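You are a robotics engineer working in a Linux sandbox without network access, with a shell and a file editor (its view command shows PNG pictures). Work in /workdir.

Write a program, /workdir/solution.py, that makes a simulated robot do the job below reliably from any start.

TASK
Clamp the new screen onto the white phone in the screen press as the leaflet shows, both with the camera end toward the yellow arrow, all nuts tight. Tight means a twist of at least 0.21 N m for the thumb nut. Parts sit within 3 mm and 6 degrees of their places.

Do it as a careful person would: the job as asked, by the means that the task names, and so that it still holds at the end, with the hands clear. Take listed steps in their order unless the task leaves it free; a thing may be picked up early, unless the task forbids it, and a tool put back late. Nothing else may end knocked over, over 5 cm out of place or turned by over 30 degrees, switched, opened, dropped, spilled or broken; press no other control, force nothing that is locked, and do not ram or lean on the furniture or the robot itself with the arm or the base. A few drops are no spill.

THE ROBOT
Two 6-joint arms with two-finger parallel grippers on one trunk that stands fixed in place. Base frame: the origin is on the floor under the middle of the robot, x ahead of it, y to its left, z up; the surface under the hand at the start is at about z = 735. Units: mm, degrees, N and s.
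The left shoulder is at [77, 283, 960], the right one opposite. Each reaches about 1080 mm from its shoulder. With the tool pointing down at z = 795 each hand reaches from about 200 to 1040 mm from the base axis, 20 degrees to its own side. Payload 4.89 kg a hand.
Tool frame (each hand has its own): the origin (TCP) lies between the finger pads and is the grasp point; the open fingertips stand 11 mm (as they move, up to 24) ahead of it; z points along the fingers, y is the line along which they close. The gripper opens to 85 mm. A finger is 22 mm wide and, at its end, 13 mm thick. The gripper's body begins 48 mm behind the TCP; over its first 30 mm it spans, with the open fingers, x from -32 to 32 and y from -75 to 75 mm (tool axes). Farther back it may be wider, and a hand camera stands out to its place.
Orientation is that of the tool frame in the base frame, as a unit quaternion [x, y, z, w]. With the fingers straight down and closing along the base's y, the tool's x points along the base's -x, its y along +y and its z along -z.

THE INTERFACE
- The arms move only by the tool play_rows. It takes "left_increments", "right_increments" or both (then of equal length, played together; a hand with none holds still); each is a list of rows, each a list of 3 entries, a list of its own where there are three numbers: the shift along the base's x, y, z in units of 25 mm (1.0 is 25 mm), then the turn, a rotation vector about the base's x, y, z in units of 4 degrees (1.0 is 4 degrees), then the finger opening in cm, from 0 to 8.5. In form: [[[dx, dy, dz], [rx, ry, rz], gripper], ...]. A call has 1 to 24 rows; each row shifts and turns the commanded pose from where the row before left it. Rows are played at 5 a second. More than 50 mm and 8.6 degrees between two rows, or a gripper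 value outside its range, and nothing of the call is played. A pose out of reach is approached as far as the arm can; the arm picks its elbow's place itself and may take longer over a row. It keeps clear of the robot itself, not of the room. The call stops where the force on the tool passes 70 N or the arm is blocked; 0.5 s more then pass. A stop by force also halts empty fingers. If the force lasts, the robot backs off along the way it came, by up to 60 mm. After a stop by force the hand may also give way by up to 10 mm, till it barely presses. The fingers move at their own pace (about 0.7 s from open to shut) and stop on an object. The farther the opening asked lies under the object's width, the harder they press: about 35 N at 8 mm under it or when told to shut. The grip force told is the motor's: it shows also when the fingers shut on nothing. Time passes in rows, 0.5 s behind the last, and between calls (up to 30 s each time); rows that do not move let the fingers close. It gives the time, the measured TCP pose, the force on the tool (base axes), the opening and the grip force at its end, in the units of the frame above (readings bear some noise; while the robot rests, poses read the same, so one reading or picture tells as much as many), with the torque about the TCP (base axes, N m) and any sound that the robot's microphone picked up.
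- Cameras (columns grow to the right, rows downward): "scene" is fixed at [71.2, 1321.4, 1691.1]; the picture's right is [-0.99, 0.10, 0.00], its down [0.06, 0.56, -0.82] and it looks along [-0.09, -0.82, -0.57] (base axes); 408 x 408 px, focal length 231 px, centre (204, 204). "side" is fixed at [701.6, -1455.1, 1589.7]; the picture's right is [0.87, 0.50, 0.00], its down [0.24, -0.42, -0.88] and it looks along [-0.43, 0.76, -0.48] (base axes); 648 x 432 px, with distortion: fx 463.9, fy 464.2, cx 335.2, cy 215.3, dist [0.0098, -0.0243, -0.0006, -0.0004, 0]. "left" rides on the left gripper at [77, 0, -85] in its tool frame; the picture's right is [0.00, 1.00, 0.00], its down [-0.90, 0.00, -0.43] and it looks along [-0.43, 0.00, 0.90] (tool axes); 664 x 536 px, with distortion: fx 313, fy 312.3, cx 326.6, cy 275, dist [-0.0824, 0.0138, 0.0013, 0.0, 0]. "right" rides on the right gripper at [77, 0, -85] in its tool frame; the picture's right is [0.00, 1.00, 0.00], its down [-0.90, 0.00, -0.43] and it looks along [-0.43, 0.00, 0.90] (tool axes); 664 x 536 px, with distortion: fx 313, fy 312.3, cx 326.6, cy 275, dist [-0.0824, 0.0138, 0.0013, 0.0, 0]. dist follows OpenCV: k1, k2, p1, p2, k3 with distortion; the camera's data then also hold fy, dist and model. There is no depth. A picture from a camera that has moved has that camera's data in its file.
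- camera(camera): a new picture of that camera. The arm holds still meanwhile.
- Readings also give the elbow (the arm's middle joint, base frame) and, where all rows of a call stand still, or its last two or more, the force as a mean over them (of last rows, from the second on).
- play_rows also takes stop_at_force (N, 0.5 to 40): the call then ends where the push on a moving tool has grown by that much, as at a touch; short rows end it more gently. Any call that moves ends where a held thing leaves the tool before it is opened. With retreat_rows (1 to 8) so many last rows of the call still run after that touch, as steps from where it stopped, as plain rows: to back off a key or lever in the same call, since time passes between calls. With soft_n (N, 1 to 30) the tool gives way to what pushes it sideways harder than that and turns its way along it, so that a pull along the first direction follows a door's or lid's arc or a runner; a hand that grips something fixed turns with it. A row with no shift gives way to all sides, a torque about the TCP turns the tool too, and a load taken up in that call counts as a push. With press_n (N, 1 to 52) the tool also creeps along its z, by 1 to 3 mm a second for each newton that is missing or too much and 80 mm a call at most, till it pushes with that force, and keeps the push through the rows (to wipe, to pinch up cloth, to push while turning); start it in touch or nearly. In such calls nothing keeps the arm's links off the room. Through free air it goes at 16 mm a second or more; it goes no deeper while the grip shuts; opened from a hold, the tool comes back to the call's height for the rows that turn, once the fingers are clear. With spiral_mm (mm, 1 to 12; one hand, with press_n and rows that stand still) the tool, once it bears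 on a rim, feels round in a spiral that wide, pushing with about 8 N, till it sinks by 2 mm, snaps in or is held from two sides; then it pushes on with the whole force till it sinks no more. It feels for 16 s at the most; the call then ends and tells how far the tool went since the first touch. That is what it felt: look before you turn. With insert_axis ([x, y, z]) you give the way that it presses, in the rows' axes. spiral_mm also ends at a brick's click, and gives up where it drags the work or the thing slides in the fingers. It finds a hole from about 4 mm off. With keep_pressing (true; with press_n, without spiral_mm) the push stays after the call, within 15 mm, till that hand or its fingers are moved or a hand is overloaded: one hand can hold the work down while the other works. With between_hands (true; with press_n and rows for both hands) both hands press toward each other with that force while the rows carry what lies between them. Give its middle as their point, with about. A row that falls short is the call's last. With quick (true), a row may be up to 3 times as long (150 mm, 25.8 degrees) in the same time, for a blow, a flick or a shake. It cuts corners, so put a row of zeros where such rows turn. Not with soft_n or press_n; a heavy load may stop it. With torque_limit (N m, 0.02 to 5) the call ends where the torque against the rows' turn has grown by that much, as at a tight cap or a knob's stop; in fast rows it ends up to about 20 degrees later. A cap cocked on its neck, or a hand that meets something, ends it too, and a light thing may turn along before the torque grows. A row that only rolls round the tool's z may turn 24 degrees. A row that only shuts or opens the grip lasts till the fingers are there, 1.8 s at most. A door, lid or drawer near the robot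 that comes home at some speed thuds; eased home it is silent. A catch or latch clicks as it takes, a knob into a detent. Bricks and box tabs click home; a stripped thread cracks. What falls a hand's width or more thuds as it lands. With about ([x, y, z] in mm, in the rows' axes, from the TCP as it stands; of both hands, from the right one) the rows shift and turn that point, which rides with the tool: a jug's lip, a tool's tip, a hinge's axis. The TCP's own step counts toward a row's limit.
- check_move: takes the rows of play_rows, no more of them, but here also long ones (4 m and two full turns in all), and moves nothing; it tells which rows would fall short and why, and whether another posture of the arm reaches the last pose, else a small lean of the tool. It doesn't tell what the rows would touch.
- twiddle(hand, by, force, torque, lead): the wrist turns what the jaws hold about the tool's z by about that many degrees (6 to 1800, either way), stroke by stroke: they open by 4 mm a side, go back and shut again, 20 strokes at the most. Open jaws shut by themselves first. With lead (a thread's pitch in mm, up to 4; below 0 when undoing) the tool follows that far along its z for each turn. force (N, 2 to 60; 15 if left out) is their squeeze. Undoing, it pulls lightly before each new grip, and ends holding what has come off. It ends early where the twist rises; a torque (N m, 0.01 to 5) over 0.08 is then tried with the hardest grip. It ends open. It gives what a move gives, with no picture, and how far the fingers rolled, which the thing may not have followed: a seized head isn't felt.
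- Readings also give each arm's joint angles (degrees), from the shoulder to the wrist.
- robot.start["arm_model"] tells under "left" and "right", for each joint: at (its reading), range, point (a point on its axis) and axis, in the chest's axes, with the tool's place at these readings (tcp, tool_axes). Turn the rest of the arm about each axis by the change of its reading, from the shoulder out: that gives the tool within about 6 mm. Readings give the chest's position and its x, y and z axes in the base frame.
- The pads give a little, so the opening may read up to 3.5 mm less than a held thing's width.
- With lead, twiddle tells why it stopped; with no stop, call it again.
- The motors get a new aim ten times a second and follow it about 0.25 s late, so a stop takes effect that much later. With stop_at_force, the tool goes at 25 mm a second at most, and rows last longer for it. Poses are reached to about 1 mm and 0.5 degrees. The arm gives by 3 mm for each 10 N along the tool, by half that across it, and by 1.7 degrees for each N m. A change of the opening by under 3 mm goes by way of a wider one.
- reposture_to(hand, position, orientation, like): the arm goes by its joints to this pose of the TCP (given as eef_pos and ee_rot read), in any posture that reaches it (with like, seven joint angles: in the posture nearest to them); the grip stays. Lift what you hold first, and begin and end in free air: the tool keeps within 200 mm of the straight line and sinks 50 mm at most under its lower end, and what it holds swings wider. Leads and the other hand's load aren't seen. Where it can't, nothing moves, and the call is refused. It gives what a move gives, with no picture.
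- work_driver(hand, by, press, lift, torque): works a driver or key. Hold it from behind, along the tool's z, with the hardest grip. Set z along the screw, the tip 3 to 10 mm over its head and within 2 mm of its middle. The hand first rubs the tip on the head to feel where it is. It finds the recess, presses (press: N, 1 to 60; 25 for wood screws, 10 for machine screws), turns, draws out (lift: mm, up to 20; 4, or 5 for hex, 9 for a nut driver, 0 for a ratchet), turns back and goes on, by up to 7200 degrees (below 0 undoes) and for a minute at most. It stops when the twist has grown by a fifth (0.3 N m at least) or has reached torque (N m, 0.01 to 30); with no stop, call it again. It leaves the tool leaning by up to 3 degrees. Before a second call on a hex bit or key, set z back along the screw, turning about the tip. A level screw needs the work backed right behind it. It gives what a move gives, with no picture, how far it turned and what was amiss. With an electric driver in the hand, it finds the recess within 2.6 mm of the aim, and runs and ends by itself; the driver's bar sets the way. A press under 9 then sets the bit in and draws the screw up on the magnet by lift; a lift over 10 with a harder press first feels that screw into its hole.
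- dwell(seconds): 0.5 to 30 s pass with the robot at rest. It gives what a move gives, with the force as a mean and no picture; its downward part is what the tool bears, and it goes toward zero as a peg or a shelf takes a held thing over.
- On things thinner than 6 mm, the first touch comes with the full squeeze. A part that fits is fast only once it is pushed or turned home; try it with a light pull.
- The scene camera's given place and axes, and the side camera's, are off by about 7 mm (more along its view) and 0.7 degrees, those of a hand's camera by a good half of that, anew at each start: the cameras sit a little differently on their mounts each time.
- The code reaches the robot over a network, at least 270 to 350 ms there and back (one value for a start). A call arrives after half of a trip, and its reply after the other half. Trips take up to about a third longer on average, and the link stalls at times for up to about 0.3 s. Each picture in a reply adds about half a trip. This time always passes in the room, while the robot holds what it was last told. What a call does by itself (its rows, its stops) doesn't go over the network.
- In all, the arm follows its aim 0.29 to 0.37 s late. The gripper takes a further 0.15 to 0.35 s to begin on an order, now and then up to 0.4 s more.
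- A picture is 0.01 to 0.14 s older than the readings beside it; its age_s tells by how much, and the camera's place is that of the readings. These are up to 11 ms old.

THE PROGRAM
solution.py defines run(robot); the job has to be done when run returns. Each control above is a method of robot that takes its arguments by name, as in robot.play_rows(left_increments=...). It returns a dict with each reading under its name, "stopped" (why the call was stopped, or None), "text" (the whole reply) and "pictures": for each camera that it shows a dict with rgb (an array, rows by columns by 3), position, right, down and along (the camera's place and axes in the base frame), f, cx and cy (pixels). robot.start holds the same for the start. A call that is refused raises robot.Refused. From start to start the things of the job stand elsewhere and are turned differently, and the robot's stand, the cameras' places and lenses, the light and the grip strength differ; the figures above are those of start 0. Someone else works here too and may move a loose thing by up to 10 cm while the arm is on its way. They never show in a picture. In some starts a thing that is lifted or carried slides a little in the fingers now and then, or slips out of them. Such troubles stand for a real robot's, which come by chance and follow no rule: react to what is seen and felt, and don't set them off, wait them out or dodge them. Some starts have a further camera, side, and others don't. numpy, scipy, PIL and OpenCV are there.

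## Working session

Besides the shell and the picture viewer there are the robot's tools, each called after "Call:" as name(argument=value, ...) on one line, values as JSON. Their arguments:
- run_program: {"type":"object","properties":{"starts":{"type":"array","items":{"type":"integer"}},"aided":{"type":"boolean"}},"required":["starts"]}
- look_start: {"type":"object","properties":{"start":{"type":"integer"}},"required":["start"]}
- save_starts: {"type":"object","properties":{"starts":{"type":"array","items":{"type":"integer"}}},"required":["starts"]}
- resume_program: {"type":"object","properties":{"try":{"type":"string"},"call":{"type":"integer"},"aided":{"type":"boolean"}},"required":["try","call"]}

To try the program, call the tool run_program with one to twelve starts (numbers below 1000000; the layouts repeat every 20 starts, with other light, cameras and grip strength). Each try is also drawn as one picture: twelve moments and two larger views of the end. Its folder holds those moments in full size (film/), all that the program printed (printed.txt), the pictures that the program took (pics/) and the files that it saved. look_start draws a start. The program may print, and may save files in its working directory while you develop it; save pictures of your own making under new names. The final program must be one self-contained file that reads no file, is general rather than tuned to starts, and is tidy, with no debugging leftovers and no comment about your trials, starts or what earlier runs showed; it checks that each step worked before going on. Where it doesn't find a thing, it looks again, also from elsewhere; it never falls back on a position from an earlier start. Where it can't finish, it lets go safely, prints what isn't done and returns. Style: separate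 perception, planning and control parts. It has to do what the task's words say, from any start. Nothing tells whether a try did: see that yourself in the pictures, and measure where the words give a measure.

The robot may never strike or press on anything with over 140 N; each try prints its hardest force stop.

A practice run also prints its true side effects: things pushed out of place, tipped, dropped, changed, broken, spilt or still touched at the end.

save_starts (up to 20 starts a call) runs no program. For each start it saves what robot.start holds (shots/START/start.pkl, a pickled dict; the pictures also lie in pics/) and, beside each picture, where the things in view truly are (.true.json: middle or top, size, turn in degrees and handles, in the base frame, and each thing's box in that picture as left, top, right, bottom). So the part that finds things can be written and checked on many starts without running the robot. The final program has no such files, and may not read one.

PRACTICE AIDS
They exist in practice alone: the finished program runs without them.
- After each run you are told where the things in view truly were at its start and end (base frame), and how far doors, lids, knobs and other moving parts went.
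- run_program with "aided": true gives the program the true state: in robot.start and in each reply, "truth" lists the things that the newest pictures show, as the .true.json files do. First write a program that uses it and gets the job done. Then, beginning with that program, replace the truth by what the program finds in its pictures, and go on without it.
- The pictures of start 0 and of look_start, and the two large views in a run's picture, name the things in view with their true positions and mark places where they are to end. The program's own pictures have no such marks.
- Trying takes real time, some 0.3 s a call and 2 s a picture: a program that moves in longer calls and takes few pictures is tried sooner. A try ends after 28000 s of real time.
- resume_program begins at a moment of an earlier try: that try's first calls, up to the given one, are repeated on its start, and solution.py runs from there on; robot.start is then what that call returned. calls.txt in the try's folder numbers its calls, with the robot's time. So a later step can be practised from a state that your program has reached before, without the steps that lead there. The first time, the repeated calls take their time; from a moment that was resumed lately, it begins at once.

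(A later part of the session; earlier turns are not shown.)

View /workdir/dev/v.png

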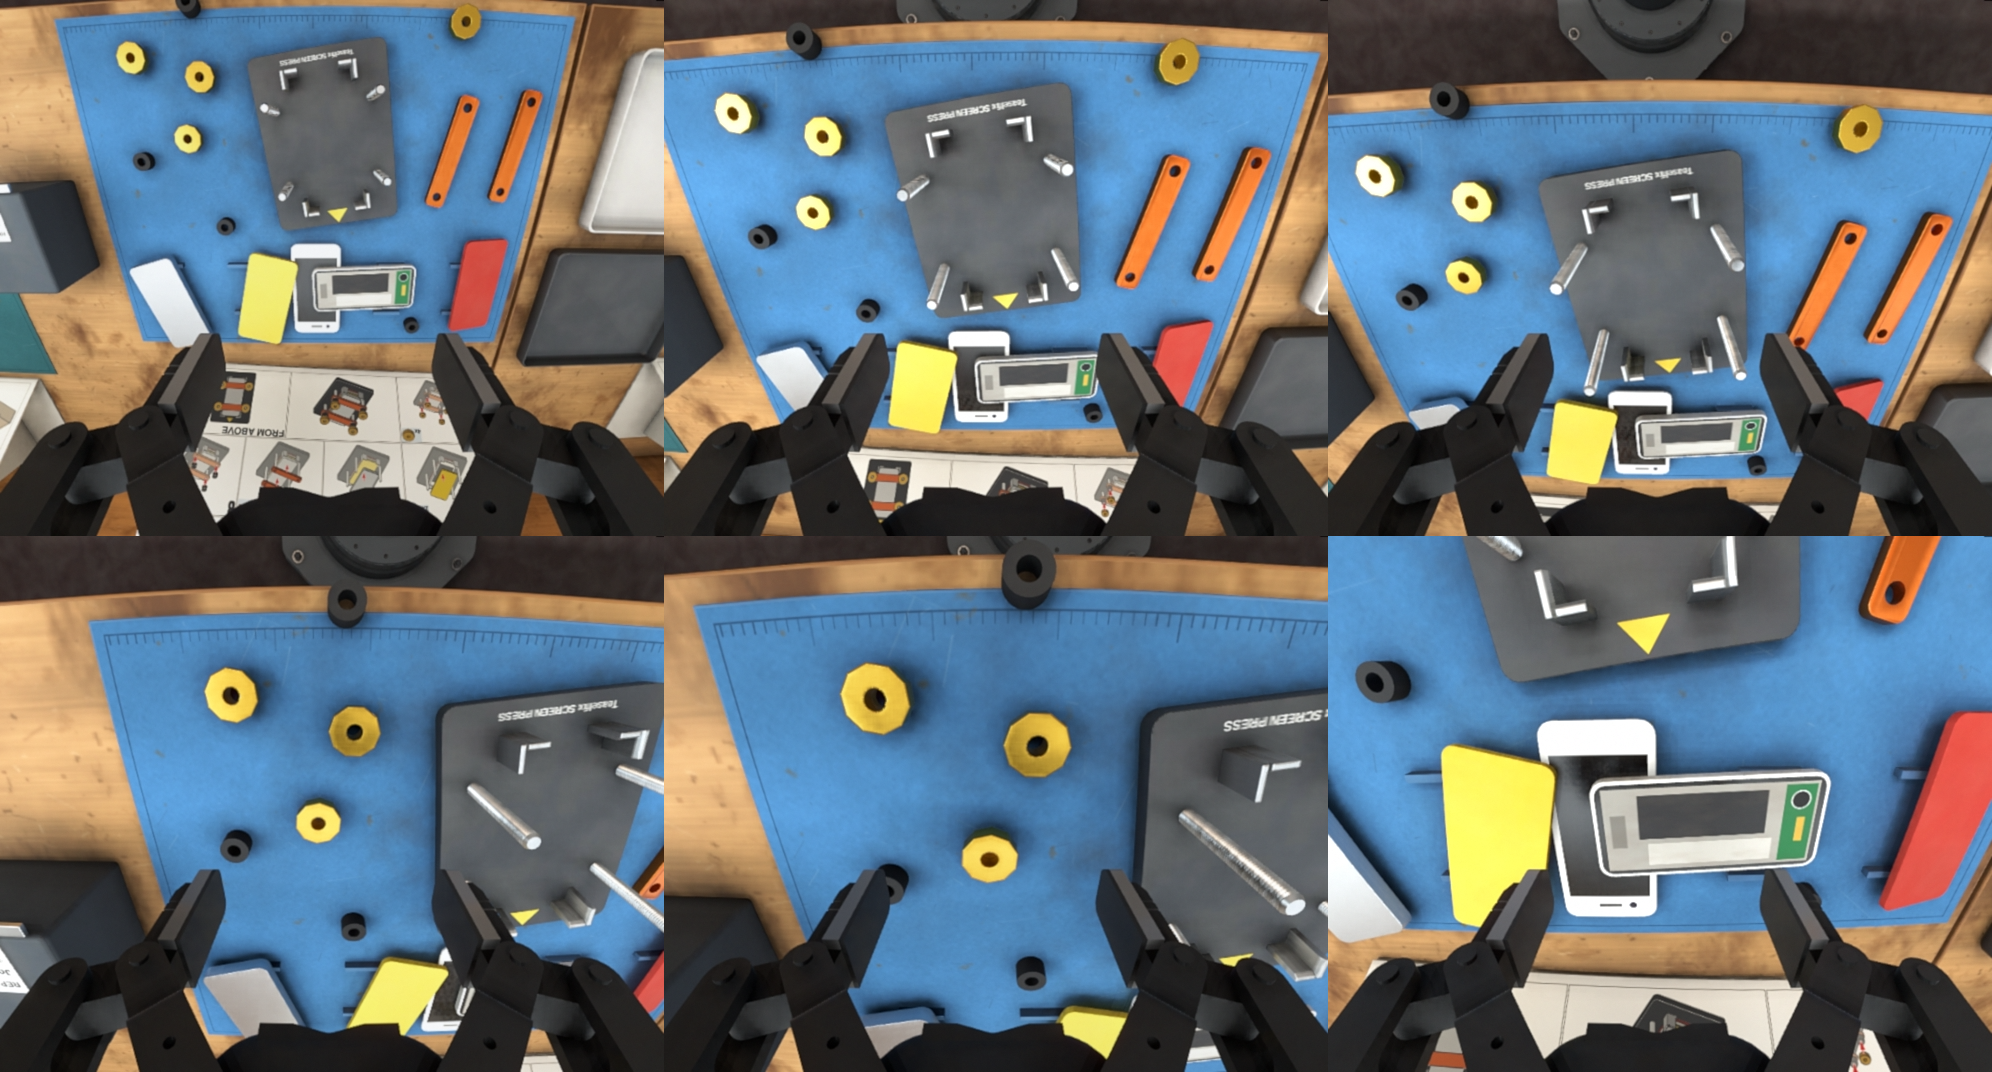

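View /workdir/dev/v2.png

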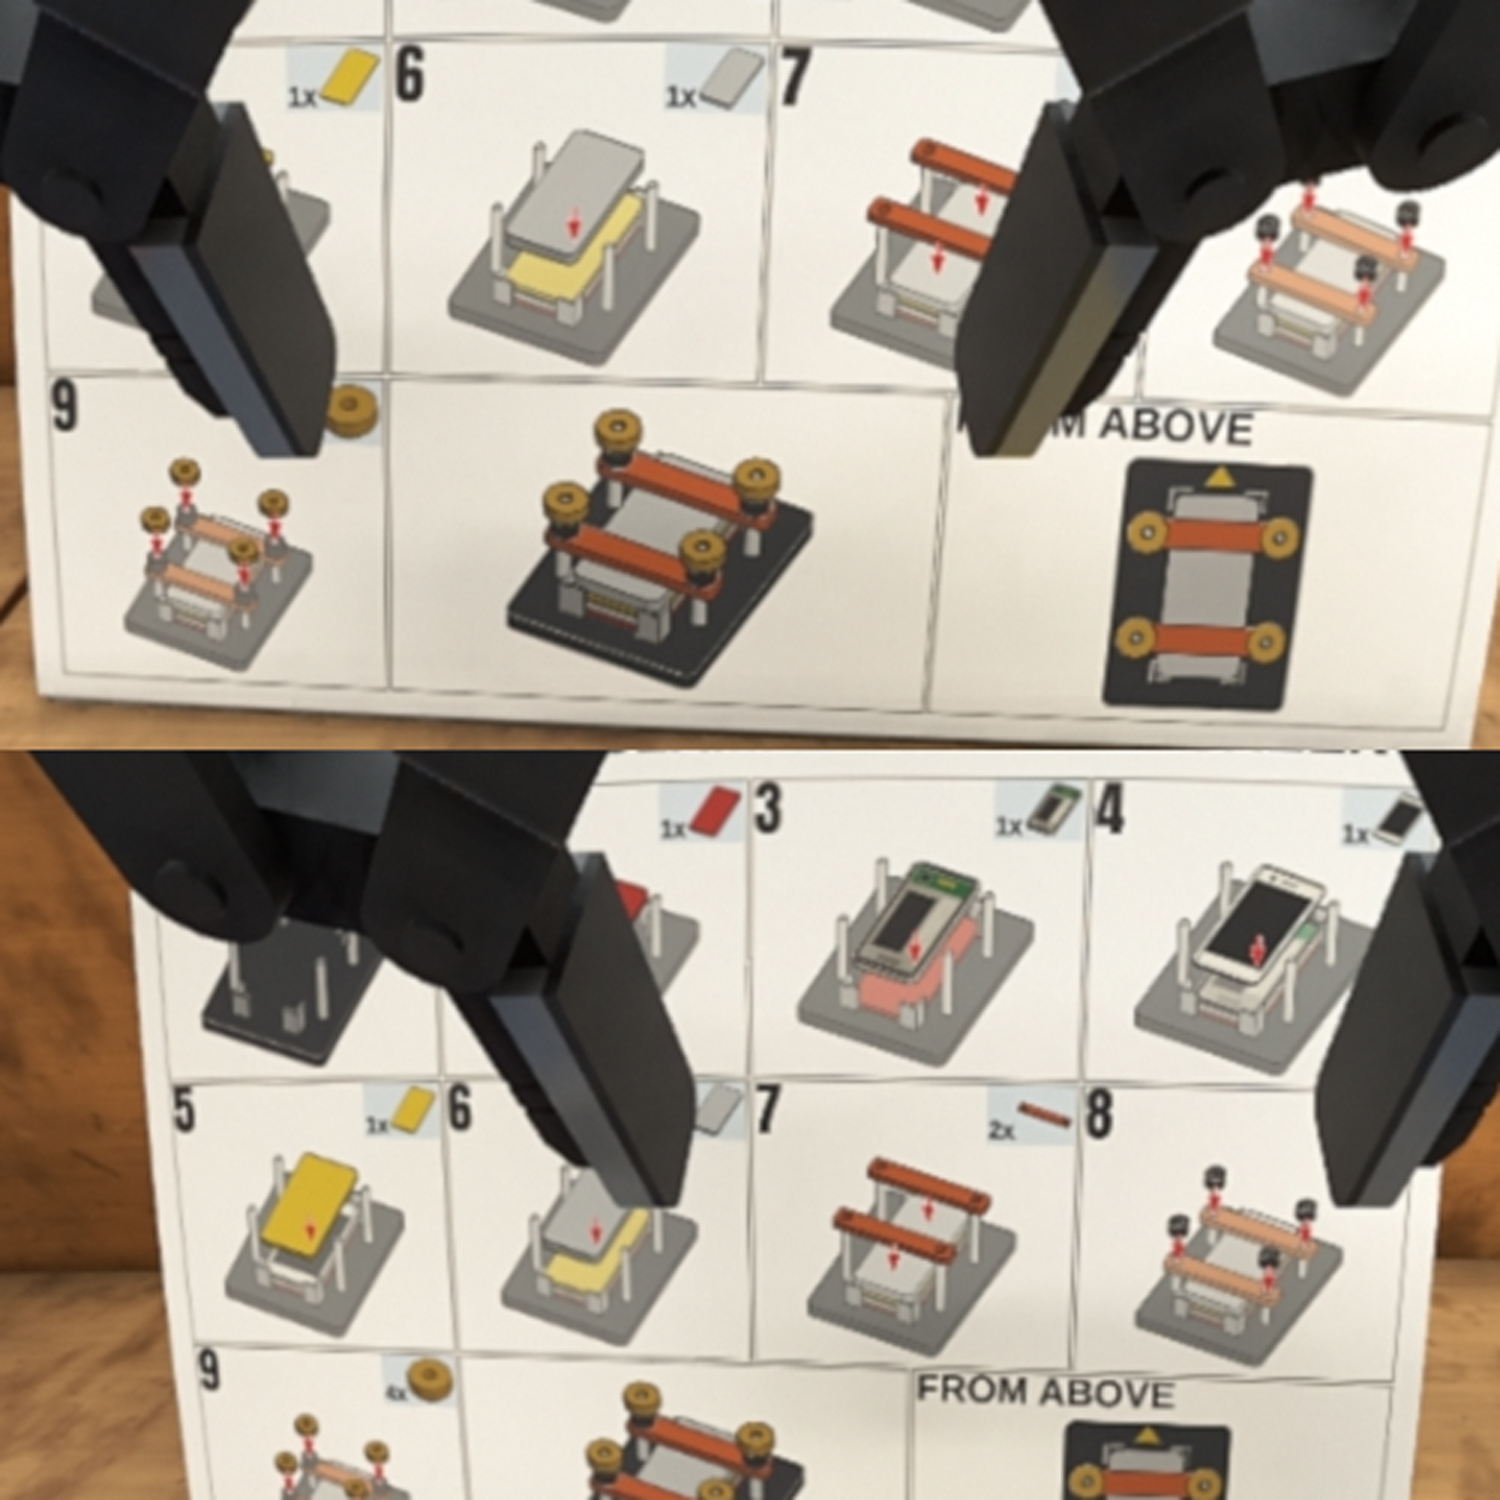

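View /workdir/runs/002_start0/film.png

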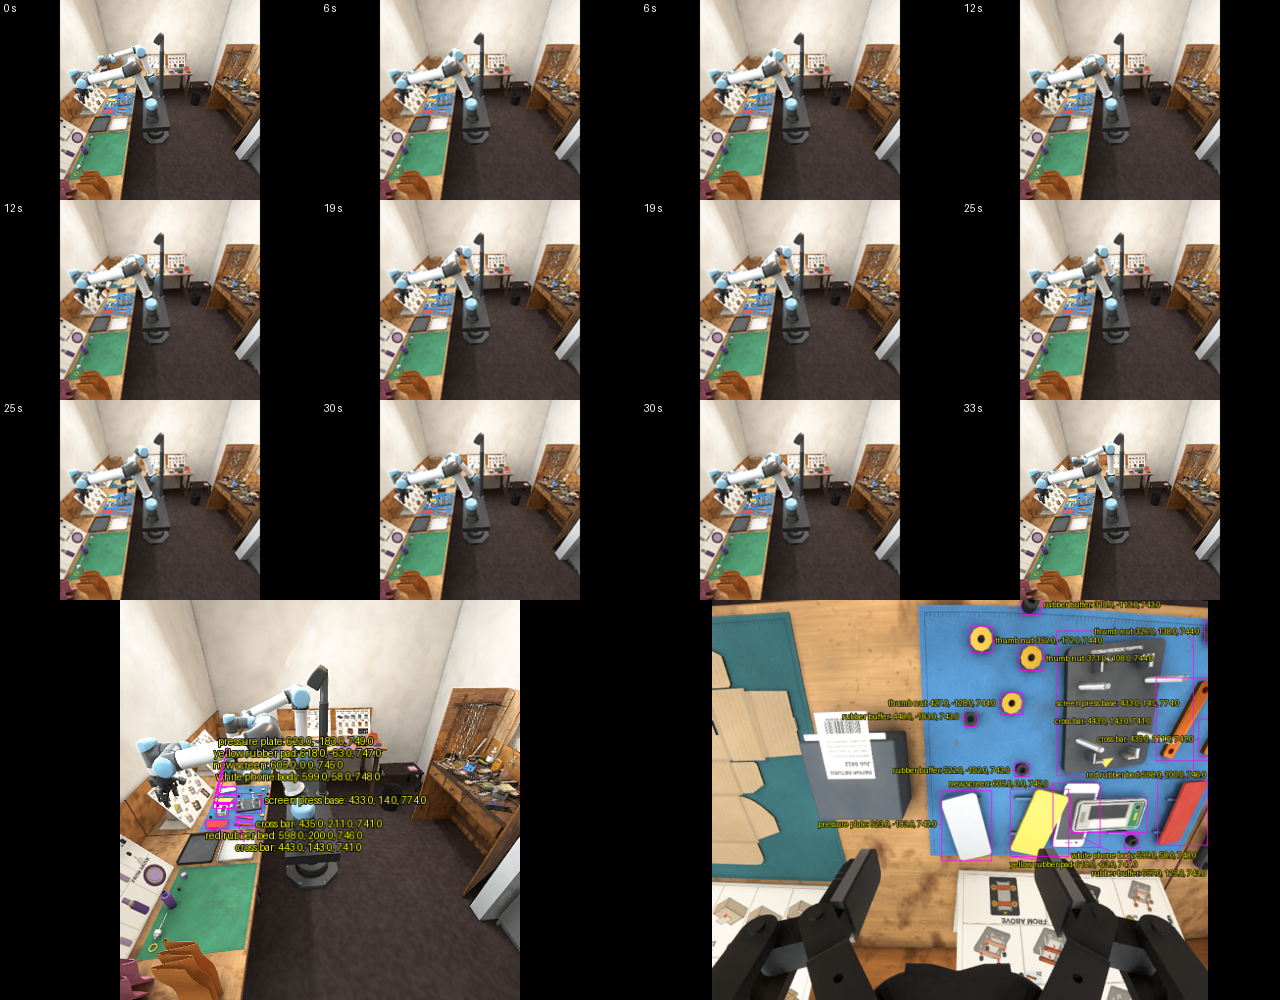

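```bash
cd /workdir; cat > dev/base.py <<'E'
import numpy as np, cv2, time, pickle
from scipy.spatial.transform import Rotation as Rot
np.set_printoptions(precision=2,suppress=True)
DOWN=Rot.from_quat([0,1,0,0])
def down(yaw=0,pitch=0,roll=0): return Rot.from_euler('z',yaw,degrees=True)*Rot.from_euler('x',roll,degrees=True)*Rot.from_euler('y',pitch,degrees=True)*DOWN
class Arm:
    def __init__(s,robot,hand):
        s.r=robot;s.h=hand;s.upd(robot.start);s.g=min(8.5,robot.start[hand+'_grip_width']/10);s.sync();s.n=0
    def sync(s): s.cp=s.p.copy();s.cR=s.R
    def upd(s,o):
        s.o=o;s.p=np.array(o[s.h+'_eef_pos']);s.R=Rot.from_quat(o[s.h+'_ee_rot']);s.F=np.array(o[s.h+'_contact_force']);s.T=np.array(o[s.h+'_torque']);s.w=o[s.h+'_grip_width'];return o
    def go(s,p=None,R=None,g=None,step=45,astep=8,hold=0,**kw):
        p=s.cp if p is None else np.array(p,float);R=s.cR if R is None else R
        if g is not None:s.g=g
        d=p-s.cp;w=np.degrees((R*s.cR.inv()).as_rotvec())
        n=int(max(1,np.ceil(np.linalg.norm(d)/step),np.ceil(np.linalg.norm(w)/astep)))
        rows=[[list(d/n/25),list(w/n/4),s.g]]*n+[[[0,0,0],[0,0,0],s.g]]*hold
        s.cp=p;s.cR=R
        while rows:
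            o=s.upd(s.r.play_rows(**{s.h+'_increments':rows[:24]},**kw));rows=rows[24:]
            if o['stopped']:print('stopped',o['stopped']);s.sync();break
        return o
    def err(s,tag=''): print(tag,'t',s.o['clock'],'p',s.p,'err',s.p-s.cp,np.degrees((s.R*s.cR.inv()).as_rotvec()),'F',s.F,'T',s.T,'w',s.w,s.o[s.h+'_gripper_force'])
    def dwell(s,t=0.5): return s.upd(s.r.dwell(seconds=t))
    def look(s,name=None):
        o=s.upd(s.r.camera(camera=s.h));s.n+=1
        pickle.dump(dict(o),open(f'{name or "v"}_{s.h}_{s.n:03d}.pkl','wb'))
        return o['pictures'][s.h]
    def aim(s,target,yaw,tilt,dist,roll=0):
        R=down(yaw,tilt,roll);c=R.apply([77,0,-85]);a=R.apply([-0.25,0,0.968])
        return s.go(np.array(target)-a*dist-c,R,hold=2)
E
cat dev/base.py > solution.py; cat >> solution.py <<'E'
def run(robot):
    a=Arm(robot,'right')
    a.go([500,-50,950]);a.err('move');a.dwell();a.err('dwell');a.dwell();a.err('dwell')
    a.go([420,0,900],down(30),hold=2);a.err('move');a.dwell();a.err('dwell')
    a.go([421,0,900]);a.err('1mm');a.go([421,0.5,900]);a.err('.5mm');a.go([421,0.5,900.3]);a.err('.3mm')
    B=[433,14,760]
    for yaw,tilt,dist,roll in [(0,0,230,0),(0,14,230,0),(0,-25,250,0),(-50,0,230,0),(-100,10,230,0),(-100,-25,250,0),(-45,0,300,0),(0,14,240,25),(0,14,240,-25),(50,0,230,0),(100,10,230,0),(100,-25,250,0),(150,10,230,0),(80,0,190,0),(0,0,190,0)]:
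        a.aim(B,yaw,tilt,dist,roll);a.err('aim');a.look('cal');a.err('look')
    a.go([520,-230,880],down(90));
    a.go([520,-190,790],down(90))
    for g in (8.5,7.5,6.6,5.8,4.5,3.6,2.8,2.0,1.0,0):
        a.go([520,-190,768],down(90),g=g,hold=4)
        a.go([520,-190,740],step=1.5,stop_at_force=3);a.err(f'touch {g}');a.dwell();a.err('dwell')
        a.go(a.cp+[0,0,-1],hold=3);a.err('-1');a.go(a.cp+[0,0,-1],hold=3);a.err('-1')
        a.go([520,-190,775],hold=2);a.err('up');a.look('fing')
    a.go([500,-200,1000],down(0,0))
    print(a.o['text'])
E
```

```text
(no output)
```

Call:
run_program(starts=[0])

```text
start 0: the program crashed; ended at 14 s after 10 calls; force stops 0; side effects: none; picture: runs/003_start0/film.png
truly, at the start (base frame, mm): screen press base middle [433.0, 14.0, 774.0], turned -82.0 degrees; red rubber bed middle [598.0, 200.0, 746.0], turned 90.0 degrees; white phone body middle [599.0, 58.0, 748.0], turned 2.0 degrees; new screen middle [605.0, 0.0, 745.0], turned -90.0 degrees; yellow rubber pad middle [618.0, -63.0, 747.0], turned -104.0 degrees; pressure plate middle [623.0, -183.0, 749.0], turned 106.0 degrees; cross bar middle [435.0, 211.0, 741.0], turned -99.0 degrees; cross bar middle [443.0, 143.0, 741.0], turned -102.0 degrees; rubber buffer middle [310.0, -113.0, 743.0], turned 109.0 degrees; rubber buffer middle [657.0, 125.0, 743.0], turned -123.0 degrees; rubber buffer middle [522.0, -102.0, 743.0], turned -63.0 degrees; rubber buffer middle [448.0, -183.0, 743.0], turned -50.0 degrees; thumb nut middle [326.0, 138.0, 744.0], turned -88.0 degrees; thumb nut middle [371.0, -108.0, 744.0], turned -73.0 degrees; thumb nut middle [427.0, -128.0, 744.0], turned -59.0 degrees; thumb nut middle [352.0,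 -172.0, 744.0], turned -12.0 degrees
truly, at the end (base frame, mm): screen press base middle [433.0, 14.0, 774.0], turned -82.0 degrees; red rubber bed middle [598.0, 200.0, 746.0], turned 90.0 degrees; white phone body middle [599.0, 58.0, 748.0], turned 2.0 degrees; new screen middle [605.0, 0.0, 745.0], turned -90.0 degrees; yellow rubber pad middle [618.0, -63.0, 747.0], turned -104.0 degrees; pressure plate middle [623.0, -183.0, 749.0], turned 106.0 degrees; cross bar middle [435.0, 211.0, 741.0], turned -99.0 degrees; cross bar middle [443.0, 143.0, 741.0], turned -102.0 degrees; rubber buffer middle [310.0, -113.0, 743.0], turned 109.0 degrees; rubber buffer middle [657.0, 125.0, 743.0], turned -123.0 degrees; rubber buffer middle [522.0, -102.0, 743.0], turned -63.0 degrees; rubber buffer middle [448.0, -183.0, 743.0], turned -50.0 degrees; thumb nut middle [326.0, 138.0, 744.0], turned -88.0 degrees; thumb nut middle [371.0, -108.0, 744.0], turned -73.0 degrees; thumb nut middle [427.0, -128.0, 744.0], turned -59.0 degrees; thumb nut middle [352.0, -172.0, 744.0], turned -12.0 degrees
move t 1.9 p [499.5 -50.2 948.5] err [-0.5 -0.2 -1.5] [-0.11 -0.11  0.  ] F [-1.   0.6  0.6] T [0.01 0.   0.03] w 85.4 0.1
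dwell t 3.2 p [499.3 -50.2 948.5] err [-0.7 -0.2 -1.5] [0. 0. 0.] F [0.3 0.3 0.1] T [0.   0.   0.01] w 85.4 0.1
dwell t 4.5 p [499.3 -50.2 948.5] err [-0.7 -0.2 -1.5] [0. 0. 0.] F [0.3 0.6 0.1] T [-0.02  0.02 -0.01] w 85.4 0.1
move t 6.6 p [419.8  -0.6 898.8] err [-0.2 -0.6 -1.2] [-0.08 -0.14  0.02] F [-0.9  0.6  1. ] T [-0.02 -0.01  0.01] w 85.4 0.2
dwell t 7.9 p [419.8  -0.6 898.9] err [-0.2 -0.6 -1.1] [-0.08 -0.14 -0.09] F [-1.   0.2 -0.2] T [-0.01  0.   -0.01] w 85.4 0.0
1mm t 9.0 p [420.9  -0.8 899. ] err [-0.1 -0.8 -1. ] [-0.08 -0.14 -0.09] F [-0.2 -0.6  0.3] T [-0.03 -0.01  0.04] w 85.4 0.1
.5mm t 10.1 p [420.8   0.3 898.9] err [-0.2 -0.2 -1.1] [-0.08 -0.14 -0.09] F [-0.1  0.2  0.1] T [-0.02  0.02  0.01] w 85.4 0.1
.3mm t 11.2 p [420.7   0.4 900.3] err [-0.3 -0.1  0. ] [-0.08 -0.14 -0.09] F [-0.1 -0.2  0. ] T [0.02 0.01 0.01] w 85.4 0.0
aim t 13.4 p [452.8  15.  897.1] err [ 0.3   1.   -0.54] [ 0.23  0.   -0.11] F [-0.1  0.3 -0.3] T [-0.02  0.    0.01] w 85.4 0.0
Traceback (most recent call last):
  File "solution.py", line 39, in run
    a.aim(B,yaw,tilt,dist,roll);a.err('aim');a.look('cal');a.err('look')
                                             ~~~~~~^^^^^^^
  File "solution.py", line 26, in look
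    o=s.upd(s.r.camera(camera=s.h));s.n+=1
  File "solution.py", line 11, in upd
    s.o=o;s.p=np.array(o[s.h+'_eef_pos']);s.R=Rot.from_quat(o[s.h+'_ee_rot']);s.F=np.array(o[s.h+'_contact_force']);s.T=np.array(o[s.h+'_torque']);s.w=o[s.h+'_grip_width'];return o
                       ~^^^^^^^^^^^^^^^^
KeyError: 'right_eef_pos'
```

```bash
cd /workdir; ls runs; cat runs/003_start0/printed.txt | head -120
```

```text
002_start0
003_start0
move t 1.9 p [499.5 -50.2 948.5] err [-0.5 -0.2 -1.5] [-0.11 -0.11  0.  ] F [-1.   0.6  0.6] T [0.01 0.   0.03] w 85.4 0.1
dwell t 3.2 p [499.3 -50.2 948.5] err [-0.7 -0.2 -1.5] [0. 0. 0.] F [0.3 0.3 0.1] T [0.   0.   0.01] w 85.4 0.1
dwell t 4.5 p [499.3 -50.2 948.5] err [-0.7 -0.2 -1.5] [0. 0. 0.] F [0.3 0.6 0.1] T [-0.02  0.02 -0.01] w 85.4 0.1
move t 6.6 p [419.8  -0.6 898.8] err [-0.2 -0.6 -1.2] [-0.08 -0.14  0.02] F [-0.9  0.6  1. ] T [-0.02 -0.01  0.01] w 85.4 0.2
dwell t 7.9 p [419.8  -0.6 898.9] err [-0.2 -0.6 -1.1] [-0.08 -0.14 -0.09] F [-1.   0.2 -0.2] T [-0.01  0.   -0.01] w 85.4 0.0
1mm t 9.0 p [420.9  -0.8 899. ] err [-0.1 -0.8 -1. ] [-0.08 -0.14 -0.09] F [-0.2 -0.6  0.3] T [-0.03 -0.01  0.04] w 85.4 0.1
.5mm t 10.1 p [420.8   0.3 898.9] err [-0.2 -0.2 -1.1] [-0.08 -0.14 -0.09] F [-0.1  0.2  0.1] T [-0.02  0.02  0.01] w 85.4 0.1
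.3mm t 11.2 p [420.7   0.4 900.3] err [-0.3 -0.1  0. ] [-0.08 -0.14 -0.09] F [-0.1 -0.2  0. ] T [0.02 0.01 0.01] w 85.4 0.0
aim t 13.4 p [452.8  15.  897.1] err [ 0.3   1.   -0.54] [ 0.23  0.   -0.11] F [-0.1  0.3 -0.3] T [-0.02  0.    0.01] w 85.4 0.0
Traceback (most recent call last):
  File "solution.py", line 39, in run
    a.aim(B,yaw,tilt,dist,roll);a.err('aim');a.look('cal');a.err('look')
                                             ~~~~~~^^^^^^^
  File "solution.py", line 26, in look
    o=s.upd(s.r.camera(camera=s.h));s.n+=1
  File "solution.py", line 11, in upd
    s.o=o;s.p=np.array(o[s.h+'_eef_pos']);s.R=Rot.from_quat(o[s.h+'_ee_rot']);s.F=np.array(o[s.h+'_contact_force']);s.T=np.array(o[s.h+'_torque']);s.w=o[s.h+'_grip_width'];return o
                       ~^^^^^^^^^^^^^^^^
KeyError: 'right_eef_pos'
```

```bash
cd /workdir; sed -i "s/o=s.upd(s.r.camera(camera=s.h));s.n+=1/o=s.r.camera(camera=s.h);s.n+=1;o={**s.o,**o}/" dev/base.py solution.py; sed -i "s/;a.err('look')//" solution.py
```

```text
(no output)
```

Call:
run_program(starts=[0], aided=true)

```text
start 0: the program ran to its end; ended at 174 s after 111 calls; force stops 0; side effects: none; picture: runs/004_start0/film.png
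truly, at the start (base frame, mm): screen press base middle [433.0, 14.0, 774.0], turned -82.0 degrees; red rubber bed middle [598.0, 200.0, 746.0], turned 90.0 degrees; white phone body middle [599.0, 58.0, 748.0], turned 2.0 degrees; new screen middle [605.0, 0.0, 745.0], turned -90.0 degrees; yellow rubber pad middle [618.0, -63.0, 747.0], turned -104.0 degrees; pressure plate middle [623.0, -183.0, 749.0], turned 106.0 degrees; cross bar middle [435.0, 211.0, 741.0], turned -99.0 degrees; cross bar middle [443.0, 143.0, 741.0], turned -102.0 degrees; rubber buffer middle [310.0, -113.0, 743.0], turned 109.0 degrees; rubber buffer middle [657.0, 125.0, 743.0], turned -123.0 degrees; rubber buffer middle [522.0, -102.0, 743.0], turned -63.0 degrees; rubber buffer middle [448.0, -183.0, 743.0], turned -50.0 degrees; thumb nut middle [326.0, 138.0, 744.0], turned -88.0 degrees; thumb nut middle [371.0, -108.0, 744.0], turned -73.0 degrees; thumb nut middle [427.0, -128.0, 744.0], turned -59.0 degrees; thumb nut middle [352.0, -172.0, 744.0], turned -12.0 degrees
truly, at the end (base frame, mm): screen press base middle [433.0, 14.0, 774.0], turned -82.0 degrees; red rubber bed middle [598.0, 200.0, 746.0], turned 90.0 degrees; white phone body middle [599.0, 58.0, 748.0], turned 2.0 degrees; new screen middle [605.0, 0.0, 745.0], turned -90.0 degrees; yellow rubber pad middle [618.0, -63.0, 747.0], turned -104.0 degrees; pressure plate middle [622.0, -183.0, 749.0], turned 107.0 degrees; cross bar middle [435.0, 211.0, 741.0], turned -99.0 degrees; cross bar middle [443.0, 143.0, 741.0], turned -102.0 degrees; rubber buffer middle [310.0, -113.0, 743.0], turned 109.0 degrees; rubber buffer middle [657.0, 125.0, 743.0], turned -123.0 degrees; rubber buffer middle [522.0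, -102.0, 743.0], turned -63.0 degrees; rubber buffer middle [448.0, -183.0, 743.0], turned -50.0 degrees; thumb nut middle [326.0, 138.0, 744.0], turned -88.0 degrees; thumb nut middle [371.0, -108.0, 744.0], turned -73.0 degrees; thumb nut middle [427.0, -128.0, 744.0], turned -59.0 degrees; thumb nut middle [352.0, -172.0, 744.0], turned -12.0 degrees
] err [-0.1  0.3  2. ] [ 0.   -0.16  0.  ] F [ 2.2 -0.8  5. ] T [ 0.    0.03 -0.01] w 20.1 0.0
up t 148.1 p [ 519.2 -190.   775.2] err [-0.8  0.   0.2] [0. 0. 0.] F [0.1 0.3 0.6] T [-0.02  0.02  0.  ] w 20.1 0.0
stopped stopped in row 7 (right hand): the force on the tool changed by as much as was asked; the commanded pose now lies on the row's line, as far along as the tool got
touch 1.0 t 152.7 p [ 519.8 -189.1  761.5] err [0. 0. 0.] [0. 0. 0.] F [-0.6  0.4 -0.1] T [-0.02  0.    0.01] w 10.3 0.1
dwell t 154.1 p [ 519.8 -189.1  761.5] err [0. 0. 0.] [0. 0. 0.] F [0.  0.4 0.4] T [ 0.02 -0.01  0.01] w 10.3 0.0
-1 t 155.8 p [ 519.8 -189.1  761.4] err [0.  0.  0.9] [0. 0. 0.] F [ 0.6 -0.3  3.1] T [-0.01  0.03 -0.04] w 10.3 0.4
-1 t 157.7 p [ 519.8 -189.1  761.4] err [0.  0.  1.9] [0. 0. 0.] F [-2.1 -0.8  3.8] T [ 0.01  0.03 -0.01] w 10.3 0.2
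up t 159.2 p [ 520.3 -190.2  774.7] err [ 0.3 -0.2 -0.3] [0. 0. 0.] F [0.1 0.7 0.2] T [-0.02  0.02 -0.02] w 9.9 0.0
stopped stopped in row 7 (right hand): the force on the tool changed by as much as was asked; the commanded pose now lies on the row's line, as far along as the tool got
touch 0 t 163.7 p [ 520.3 -189.9  761. ] err [0. 0. 0.] [0. 0. 0.] F [0.4 0.3 0. ] T [ 0.01 -0.01 -0.01] w 0.0 26.5
dwell t 165.0 p [ 519.2 -189.9  760.9] err [-1.1  0.  -0.1] [0. 0. 0.] F [-0.5  0.4 -0.2] T [-0.03  0.01  0.01] w 0.0 26.4
-1 t 166.8 p [ 519.2 -190.2  760.9] err [-1.1 -0.3  0.9] [ 0.08 -0.08  0.  ] F [0.2 2.4 3. ] T [ 0.06 -0.03  0.03] w 0.0 26.6
-1 t 168.5 p [ 519.2 -190.2  760.8] err [-1.1 -0.3  1.8] [0. 0. 0.] F [-1.6 -0.4  7.4] T [-0.03  0.03 -0.01] w 0.0 26.4
up t 170.1 p [ 519.4 -189.3  775.3] err [-0.6  0.7  0.3] [0. 0. 0.] F [-0.3  0.5  0.1] T [ 0.   -0.05 -0.01] w 0.0 26.0
clock: 173.9
left_eef_pos: [691.7, 361.1, 1051.5]
left_ee_rot: [0.0, 1.0, 0.0, 0.0]
left_contact_force: [-0.4, 0.1, 0.8]
left_torque: [-0.02, -0.01, 0.01]
left_grip_width: 85.4
left_gripper_force: 0.1
left_joint angles: [-6.9, 18.4, 0.0, 81.9, 100.3, 90.0, -6.9]
left_elbow: [193.8, 428.7, 1364.7]
right_eef_pos: [497.8, -200.3, 1000.6]
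right_ee_rot: [-0.002, 1.0, 0.0, 0.001]
right_contact_force: [-0.2, 0.4, 0.4]
right_torque: [0.0, 0.04, -0.03]
right_grip_width: 0.0
right_gripper_force: 26.4
right_joint angles: [10.8, 0.7, 0.0, 110.6, 111.4, 90.0, 10.6]
right_elbow: [63.9, -412.2, 1383.1]
right joints allow a turn about the tool's z of: [160.0, -180.0]
chest position: [0.1, 0.0, 960.0]
chest axes: [[1.0, 0.0, 0.0], [0.0, 1.0, 0.0], [0.0, 0.0, 1.0]]
```

```bash
cd /workdir; ls runs runs/004_start0
```

```text
runs:
002_start0
003_start0
004_start0

runs/004_start0:
cal_right_001.pkl
cal_right_002.pkl
cal_right_003.pkl
cal_right_004.pkl
cal_right_005.pkl
cal_right_006.pkl
cal_right_007.pkl
cal_right_008.pkl
cal_right_009.pkl
cal_right_010.pkl
cal_right_011.pkl
cal_right_012.pkl
cal_right_013.pkl
cal_right_014.pkl
cal_right_015.pkl
calls.txt
film
film.png
fing_right_016.pkl
fing_right_017.pkl
fing_right_018.pkl
fing_right_019.pkl
fing_right_020.pkl
fing_right_021.pkl
fing_right_022.pkl
fing_right_023.pkl
fing_right_024.pkl
fing_right_025.pkl
pics
printed.txt
solution.py
```

```bash
cd /workdir; cut -c1-170 runs/004_start0/printed.txt | grep -v '^stopped' | head -76;  python3 -c "
import cv2,numpy as np,glob,pickle
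L=[pickle.load(open(f,'rb'))['pictures']['right']['rgb'][:,:,::-1] for f in sorted(glob.glob('runs/004_start0/cal*.pkl'))]
L=[cv2.resize(l,None,fx=.6,fy=.6,interpolation=cv2.INTER_AREA) for l in L]
cv2.imwrite('dev/v.png',np.vstack([np.hstack(L[i*5:i*5+5]) for i in range(3)]))
L=[pickle.load(open(f,'rb'))['pictures']['right']['rgb'][:,:,::-1] for f in sorted(glob.glob('runs/004_start0/fing*.pkl'))]
L=[L[i] for i in (0,3,6,7,8,9)]
cv2.imwrite('dev/v2.png',np.vstack([np.hstack(L[i*3:i*3+3]) for i in range(2)]))
"
```

```text
move t 1.9 p [499.2 -50.1 948.4] err [-0.8 -0.1 -1.6] [-0.11 -0.11  0.  ] F [-1.1  0.6  0.6] T [0.01 0.   0.03] w 85.4 0.1
dwell t 3.2 p [499.3 -50.1 948.4] err [-0.7 -0.1 -1.6] [0. 0. 0.] F [0.3 0.3 0.1] T [0.   0.   0.01] w 85.4 0.1
dwell t 4.5 p [499.3 -50.1 948.4] err [-0.7 -0.1 -1.6] [0. 0. 0.] F [-0.7  0.7 -0.2] T [ 0.02 -0.04  0.01] w 85.4 0.0
move t 6.6 p [419.7  -0.5 898.7] err [-0.3 -0.5 -1.3] [-0.08 -0.14  0.02] F [-0.9  0.6  1. ] T [-0.02 -0.01  0.01] w 85.4 0.2
dwell t 8.0 p [419.8  -0.5 898.8] err [-0.2 -0.5 -1.2] [-0.08 -0.14 -0.09] F [-1.   0.2 -0.2] T [-0.01  0.   -0.01] w 85.4 0.0
1mm t 9.1 p [420.9  -0.8 898.9] err [-0.1 -0.8 -1.1] [-0.08 -0.14 -0.09] F [-0.2 -0.6  0.3] T [-0.03 -0.01  0.04] w 85.4 0.1
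.5mm t 10.1 p [420.8   0.4 899.9] err [-0.2 -0.1 -0.1] [-0.08 -0.14 -0.09] F [-0.1  0.2  0.1] T [-0.02  0.02  0.01] w 85.4 0.1
.3mm t 11.2 p [420.8   0.3 899.9] err [-0.2 -0.2 -0.4] [-0.08 -0.14 -0.09] F [0.9 0.1 0.8] T [-0.03  0.01  0.03] w 85.4 0.0
aim t 13.4 p [452.8  14.7 896.8] err [ 0.3   0.7  -0.84] [ 0.23  0.   -0.11] F [-0.4  0.2 -0.6] T [ 0.    0.01 -0.01] w 85.4 0.0
aim t 15.6 p [484.5  12.9 889. ] err [-0.72 -1.1   0.17] [0.01 0.14 0.11] F [-0.4  0.1  0.2] T [-0.02  0.    0.06] w 85.4 0.1
aim t 18.4 p [380.   13.3 907.5] err [ 0.21 -0.7  -0.92] [-0.14 -0.07  0.09] F [ 0.2 -0.5  1.1] T [0.03 0.01 0.  ] w 85.4 0.1
aim t 21.6 p [445.7  -0.3 896.7] err [ 0.17  0.64 -0.94] [ 0.1  -0.05 -0.05] F [-0.1  0.5 -0.4] T [ 0.01 -0.02 -0.03] w 85.4 0.1
aim t 24.7 p [425.2 -28.4 892.6] err [-0.31  0.05  0.44] [ 0.19  0.13 -0.08] F [0.1 0.2 0.6] T [0.01 0.01 0.02] w 85.4 0.1
aim t 27.6 p [442.6  65.1 909. ] err [ 0.36 -1.3   0.58] [ 0.18  0.17 -0.01] F [-0.4 -1.1  0. ] T [-0.02  0.    0.02] w 85.4 0.1
aim t 31.0 p [434.3  11.9 965.8] err [-0.11 -0.69  0.4 ] [-0.04 -0.11 -0.03] F [1. 1. 0.] T [ 0.01 -0.05 -0.02] w 85.4 0.1
aim t 34.2 p [484.  -43.5 886.6] err [-1.13  1.17  0.78] [ 0.23 -0.07 -0.21] F [-0.3 -1.2 -0.3] T [-0.04  0.01  0.01] w 85.4 0.0
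aim t 37.3 p [484.7  73.3 886.1] err [-0.43  0.63  0.28] [ 0.11 -0.08  0.17] F [ 0.6  0.3 -0.5] T [0.   0.   0.02] w 85.4 0.0
aim t 40.8 p [444.9  29.  898. ] err [-0.63  0.06  0.36] [ 0.1  -0.21 -0.1 ] F [ 0.  -0.1  0.2] T [0.   0.   0.03] w 85.4 0.0
aim t 44.0 p [423.8  56.3 891.5] err [-1.71 -0.15 -0.66] [ 0.08 -0.1  -0.06] F [ 0.7 -0.5  0.8] T [-0.02 -0.01  0.  ] w 85.4 0.1
aim t 46.8 p [439.  -39.4 908.6] err [-3.24 -1.    0.18] [-0.08 -0.02 -0.2 ] F [ 0.  -1.2 -0.6] T [ 0.02  0.   -0.04] w 85.4 0.1
aim t 50.3 p [394.2  35.7 892.3] err [-1.47  0.15  0.14] [ 0.01  0.14 -0.25] F [ 0.2 -0.3  0.5] T [ 0.01 -0.01  0.01] w 85.4 0.0
aim t 53.9 p [435.6  42.4 859.1] err [-2.52 -0.65  0.18] [-0.07  0.09  0.1 ] F [ 0.  -0.5 -0.5] T [0.01 0.01 0.03] w 85.4 0.1
aim t 57.9 p [459.9  13.2 859.1] err [-2.6  -0.8   0.18] [ 0.23  0.11 -0.11] F [-0.1 -1.2 -0.4] T [-0.04 -0.01  0.02] w 85.4 0.1
touch 8.5 t 67.1 p [ 517.6 -189.8  764.8] err [0. 0. 0.] [0. 0. 0.] F [-0.4 -0.5  0.8] T [-0.06 -0.02  0.02] w 85.4 0.3
dwell t 68.4 p [ 517.7 -189.8  764.8] err [0.1 0.  0. ] [0. 0. 0.] F [-0.9  0.2  1.6] T [ 0.01 -0.01 -0.01] w 85.4 0.3
-1 t 70.2 p [ 517.6 -189.8  764.5] err [0.  0.  0.7] [-0.   -0.32 -0.  ] F [0.3 0.5 2. ] T [-0.01 -0.11  0.04] w 85.4 0.2
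-1 t 71.9 p [ 518.2 -189.9  764.1] err [ 0.6 -0.1  1.3] [ 0.08 -0.57 -0.16] F [-0.5 -0.2  5.3] T [-0.05 -0.24  0.01] w 85.4 0.8
up t 73.4 p [ 519.6 -190.9  774.5] err [-0.4 -0.9 -0.5] [ 0.   -0.16 -0.  ] F [-0.4 -0.3 -0.5] T [ 0.    0.02 -0.03] w 85.1 0.0
touch 7.5 t 77.2 p [ 519.7 -190.9  768.6] err [0. 0. 0.] [0. 0. 0.] F [0.3 0.6 0.9] T [ 0.01 -0.02 -0.01] w 75.5 0.2
dwell t 78.5 p [ 519.7 -190.9  768.6] err [0. 0. 0.] [0. 0. 0.] F [-0.1  0.5  1. ] T [-0.01  0.    0.02] w 75.5 0.3
-1 t 80.2 p [ 519.6 -190.9  768.5] err [-0.1  0.   0.9] [-0.   -0.16 -0.  ] F [-0.2  0.7  2.7] T [ 0.   -0.09 -0.01] w 75.5 0.5
-1 t 81.9 p [ 520.3 -190.8  767.8] err [0.6 0.1 1.2] [-0.08 -0.41 -0.  ] F [-0.8 -1.5  4. ] T [-0.03 -0.22 -0.03] w 75.4 1.8
up t 83.4 p [ 520.3 -189.3  774.7] err [ 0.3  0.7 -0.3] [0.   0.16 0.16] F [ 0.  -0.9  0. ] T [ 0.02  0.01 -0.01] w 75.3 0.0
touch 6.6 t 87.1 p [ 521.7 -189.3  770.9] err [0. 0. 0.] [0. 0. 0.] F [ 0.5 -0.2  1.2] T [-0.01 -0.05  0.01] w 66.1 0.4
dwell t 88.4 p [ 521.9 -189.2  771.1] err [0.2 0.1 0.2] [-0.49  0.49 -0.  ] F [-0.5  0.4  0.8] T [ 0.02 -0.06  0.02] w 66.1 0.3
-1 t 90.1 p [ 521.4 -189.2  771. ] err [-0.3  0.1  1.1] [-0.49  0.32 -0.  ] F [-0.8 -0.7  2.5] T [ 0.03 -0.12  0.01] w 66.1 0.6
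-1 t 91.8 p [ 521.4 -189.   771. ] err [-0.3  0.3  2.1] [-0.41  0.24 -0.  ] F [-0.1 -1.   4.7] T [ 0.04 -0.19 -0.02] w 66.1 1.0
up t 93.4 p [ 519.7 -190.2  774.9] err [-0.3 -0.2 -0.1] [-0.41  0.57 -0.  ] F [-0.7 -0.1  0.2] T [-0.02 -0.02 -0.01] w 66.1 0.1
touch 5.8 t 98.0 p [ 520.1 -189.5  766.7] err [0. 0. 0.] [0. 0. 0.] F [-0.9  0.6  6.9] T [ 0.09 -0.24  0.03] w 59.1 1.4
dwell t 99.3 p [ 519.  -189.2  766.2] err [-1.1  0.3 -0.5] [-0.24  0.73 -0.  ] F [-0.3 -0.4  6.9] T [ 0.03 -0.23 -0.02] w 59.1 1.1
-1 t 101.0 p [ 519.  -188.9  766.1] err [-1.1  0.6  0.4] [-0.24  0.73 -0.  ] F [-0.4  1.3  5.5] T [ 0.06 -0.22  0.02] w 59.1 1.4
-1 t 102.9 p [ 519.2 -189.1  764.1] err [-0.9  0.4 -0.6] [-0.24  0.73  0.16] F [-1.5  1.7  5.9] T [ 0.08 -0.18  0.11] w 59.1 0.6
up t 104.4 p [ 518.8 -190.1  772.6] err [-1.2 -0.1 -2.4] [-0.32  1.13 -0.  ] F [-0.4  0.1  1. ] T [ 0.01 -0.03  0.03] w 58.4 0.1
touch 4.5 t 108.8 p [ 518.3 -190.3  759.3] err [0. 0. 0.] [0. 0. 0.] F [-0.1 -0.8  0.1] T [ 0.03  0.01 -0.02] w 45.3 0.0
dwell t 110.1 p [ 518.4 -190.2  759.3] err [0.1 0.1 0. ] [0. 0. 0.] F [ 0.1 -1.   0. ] T [ 0.01 -0.03 -0.01] w 45.3 0.0
-1 t 111.8 p [ 519.2 -190.1  759.3] err [0.9 0.2 1. ] [ 0.16 -0.16 -0.  ] F [-1.7 -1.1  2.5] T [ 0.02 -0.06  0.02] w 45.3 0.0
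-1 t 113.5 p [ 519.4 -190.1  759. ] err [1.1 0.2 1.7] [ 0.08 -0.24  0.  ] F [-1.3 -0.2  4.6] T [ 0.01 -0.1   0.02] w 45.7 0.7
up t 115.0 p [ 521.4 -190.4  774.3] err [ 1.4 -0.4 -0.7] [0. 0. 0.] F [ 0.4 -0.5  0.1] T [-0.02  0.01 -0.01] w 45.2 0.0
touch 3.6 t 119.8 p [ 520.2 -191.1  760. ] err [0. 0. 0.] [0. 0. 0.] F [-0.4 -0.4  1.1] T [-0.03  0.02  0.03] w 36.0 0.0
dwell t 121.1 p [ 520.9 -191.1  760. ] err [0.7 0.  0. ] [0. 0. 0.] F [-0.5 -0.1  0.3] T [ 0.    0.   -0.01] w 36.0 0.1
-1 t 122.9 p [ 520.9 -191.   760. ] err [0.7 0.1 1. ] [0. 0. 0.] F [-0.2 -0.7  3.5] T [-0.04 -0.01 -0.03] w 36.3 0.1
-1 t 124.6 p [ 520.6 -190.6  760. ] err [0.4 0.5 2. ] [0. 0. 0.] F [-0.5 -0.8  5.2] T [-0.04  0.04  0.  ] w 36.1 0.1
up t 126.1 p [ 519.8 -188.3  775.5] err [-0.2  1.7  0.5] [0. 0. 0.] F [-0.6 -0.6 -0.2] T [ 0.01  0.02 -0.02] w 36.1 0.1
touch 2.8 t 130.7 p [ 520.7 -189.4  760.7] err [0. 0. 0.] [0. 0. 0.] F [ 1.2 -0.3  0.5] T [ 0.   -0.02  0.  ] w 28.0 0.1
dwell t 132.1 p [ 520.7 -189.4  760.7] err [0. 0. 0.] [0. 0. 0.] F [-1.  -0.3  0.4] T [-0.01 -0.01  0.01] w 28.0 0.1
-1 t 133.8 p [ 520.7 -189.4  760.7] err [0. 0. 1.] [0. 0. 0.] F [-0.1 -1.3  2.6] T [ 0.03 -0.01 -0.02] w 28.4 0.3
-1 t 135.6 p [ 520.8 -189.4  760.7] err [0.1 0.  2. ] [0. 0. 0.] F [-2.  -1.1  4.6] T [-0.02  0.02  0.02] w 28.4 0.4
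up t 137.1 p [ 519.4 -190.1  774.7] err [-0.6 -0.1 -0.3] [0. 0. 0.] F [ 0.3  0.2 -0.3] T [-0.01  0.03  0.  ] w 27.9 0.1
touch 2.0 t 141.6 p [ 520.6 -190.3  761.2] err [0. 0. 0.] [0. 0. 0.] F [ 0.8 -0.3  1.2] T [ 0.   -0.01  0.04] w 20.0 0.1
dwell t 142.9 p [ 520.6 -190.4  761.2] err [ 0.  -0.1  0. ] [0. 0. 0.] F [ 0.4 -0.4 -0.3] T [0.01 0.   0.03] w 20.5 0.0
-1 t 144.7 p [ 520.7 -190.   761.2] err [0.1 0.3 1. ] [-0.16  0.    0.  ] F [-1.8 -2.6  3.2] T [-0.01  0.02  0.01] w 20.5 0.2
-1 t 146.6 p [ 520.5 -190.   761.2] err [-0.1  0.3  2. ] [ 0.   -0.16  0.  ] F [ 2.2 -0.8  5. ] T [ 0.    0.03 -0.01] w 20.1 0.0
up t 148.1 p [ 519.2 -190.   775.2] err [-0.8  0.   0.2] [0. 0. 0.] F [0.1 0.3 0.6] T [-0.02  0.02  0.  ] w 20.1 0.0
touch 1.0 t 152.7 p [ 519.8 -189.1  761.5] err [0. 0. 0.] [0. 0. 0.] F [-0.6  0.4 -0.1] T [-0.02  0.    0.01] w 10.3 0.1
dwell t 154.1 p [ 519.8 -189.1  761.5] err [0. 0. 0.] [0. 0. 0.] F [0.  0.4 0.4] T [ 0.02 -0.01  0.01] w 10.3 0.0
-1 t 155.8 p [ 519.8 -189.1  761.4] err [0.  0.  0.9] [0. 0. 0.] F [ 0.6 -0.3  3.1] T [-0.01  0.03 -0.04] w 10.3 0.4
-1 t 157.7 p [ 519.8 -189.1  761.4] err [0.  0.  1.9] [0. 0. 0.] F [-2.1 -0.8  3.8] T [ 0.01  0.03 -0.01] w 10.3 0.2
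up t 159.2 p [ 520.3 -190.2  774.7] err [ 0.3 -0.2 -0.3] [0. 0. 0.] F [0.1 0.7 0.2] T [-0.02  0.02 -0.02] w 9.9 0.0
touch 0 t 163.7 p [ 520.3 -189.9  761. ] err [0. 0. 0.] [0. 0. 0.] F [0.4 0.3 0. ] T [ 0.01 -0.01 -0.01] w 0.0 26.5
dwell t 165.0 p [ 519.2 -189.9  760.9] err [-1.1  0.  -0.1] [0. 0. 0.] F [-0.5  0.4 -0.2] T [-0.03  0.01  0.01] w 0.0 26.4
-1 t 166.8 p [ 519.2 -190.2  760.9] err [-1.1 -0.3  0.9] [ 0.08 -0.08  0.  ] F [0.2 2.4 3. ] T [ 0.06 -0.03  0.03] w 0.0 26.6
-1 t 168.5 p [ 519.2 -190.2  760.8] err [-1.1 -0.3  1.8] [0. 0. 0.] F [-1.6 -0.4  7.4] T [-0.03  0.03 -0.01] w 0.0 26.4
up t 170.1 p [ 519.4 -189.3  775.3] err [-0.6  0.7  0.3] [0. 0. 0.] F [-0.3  0.5  0.1] T [ 0.   -0.05 -0.01] w 0.0 26.0
clock: 173.9
left_eef_pos: [691.7, 361.1, 1051.5]
left_ee_rot: [0.0, 1.0, 0.0, 0.0]
```

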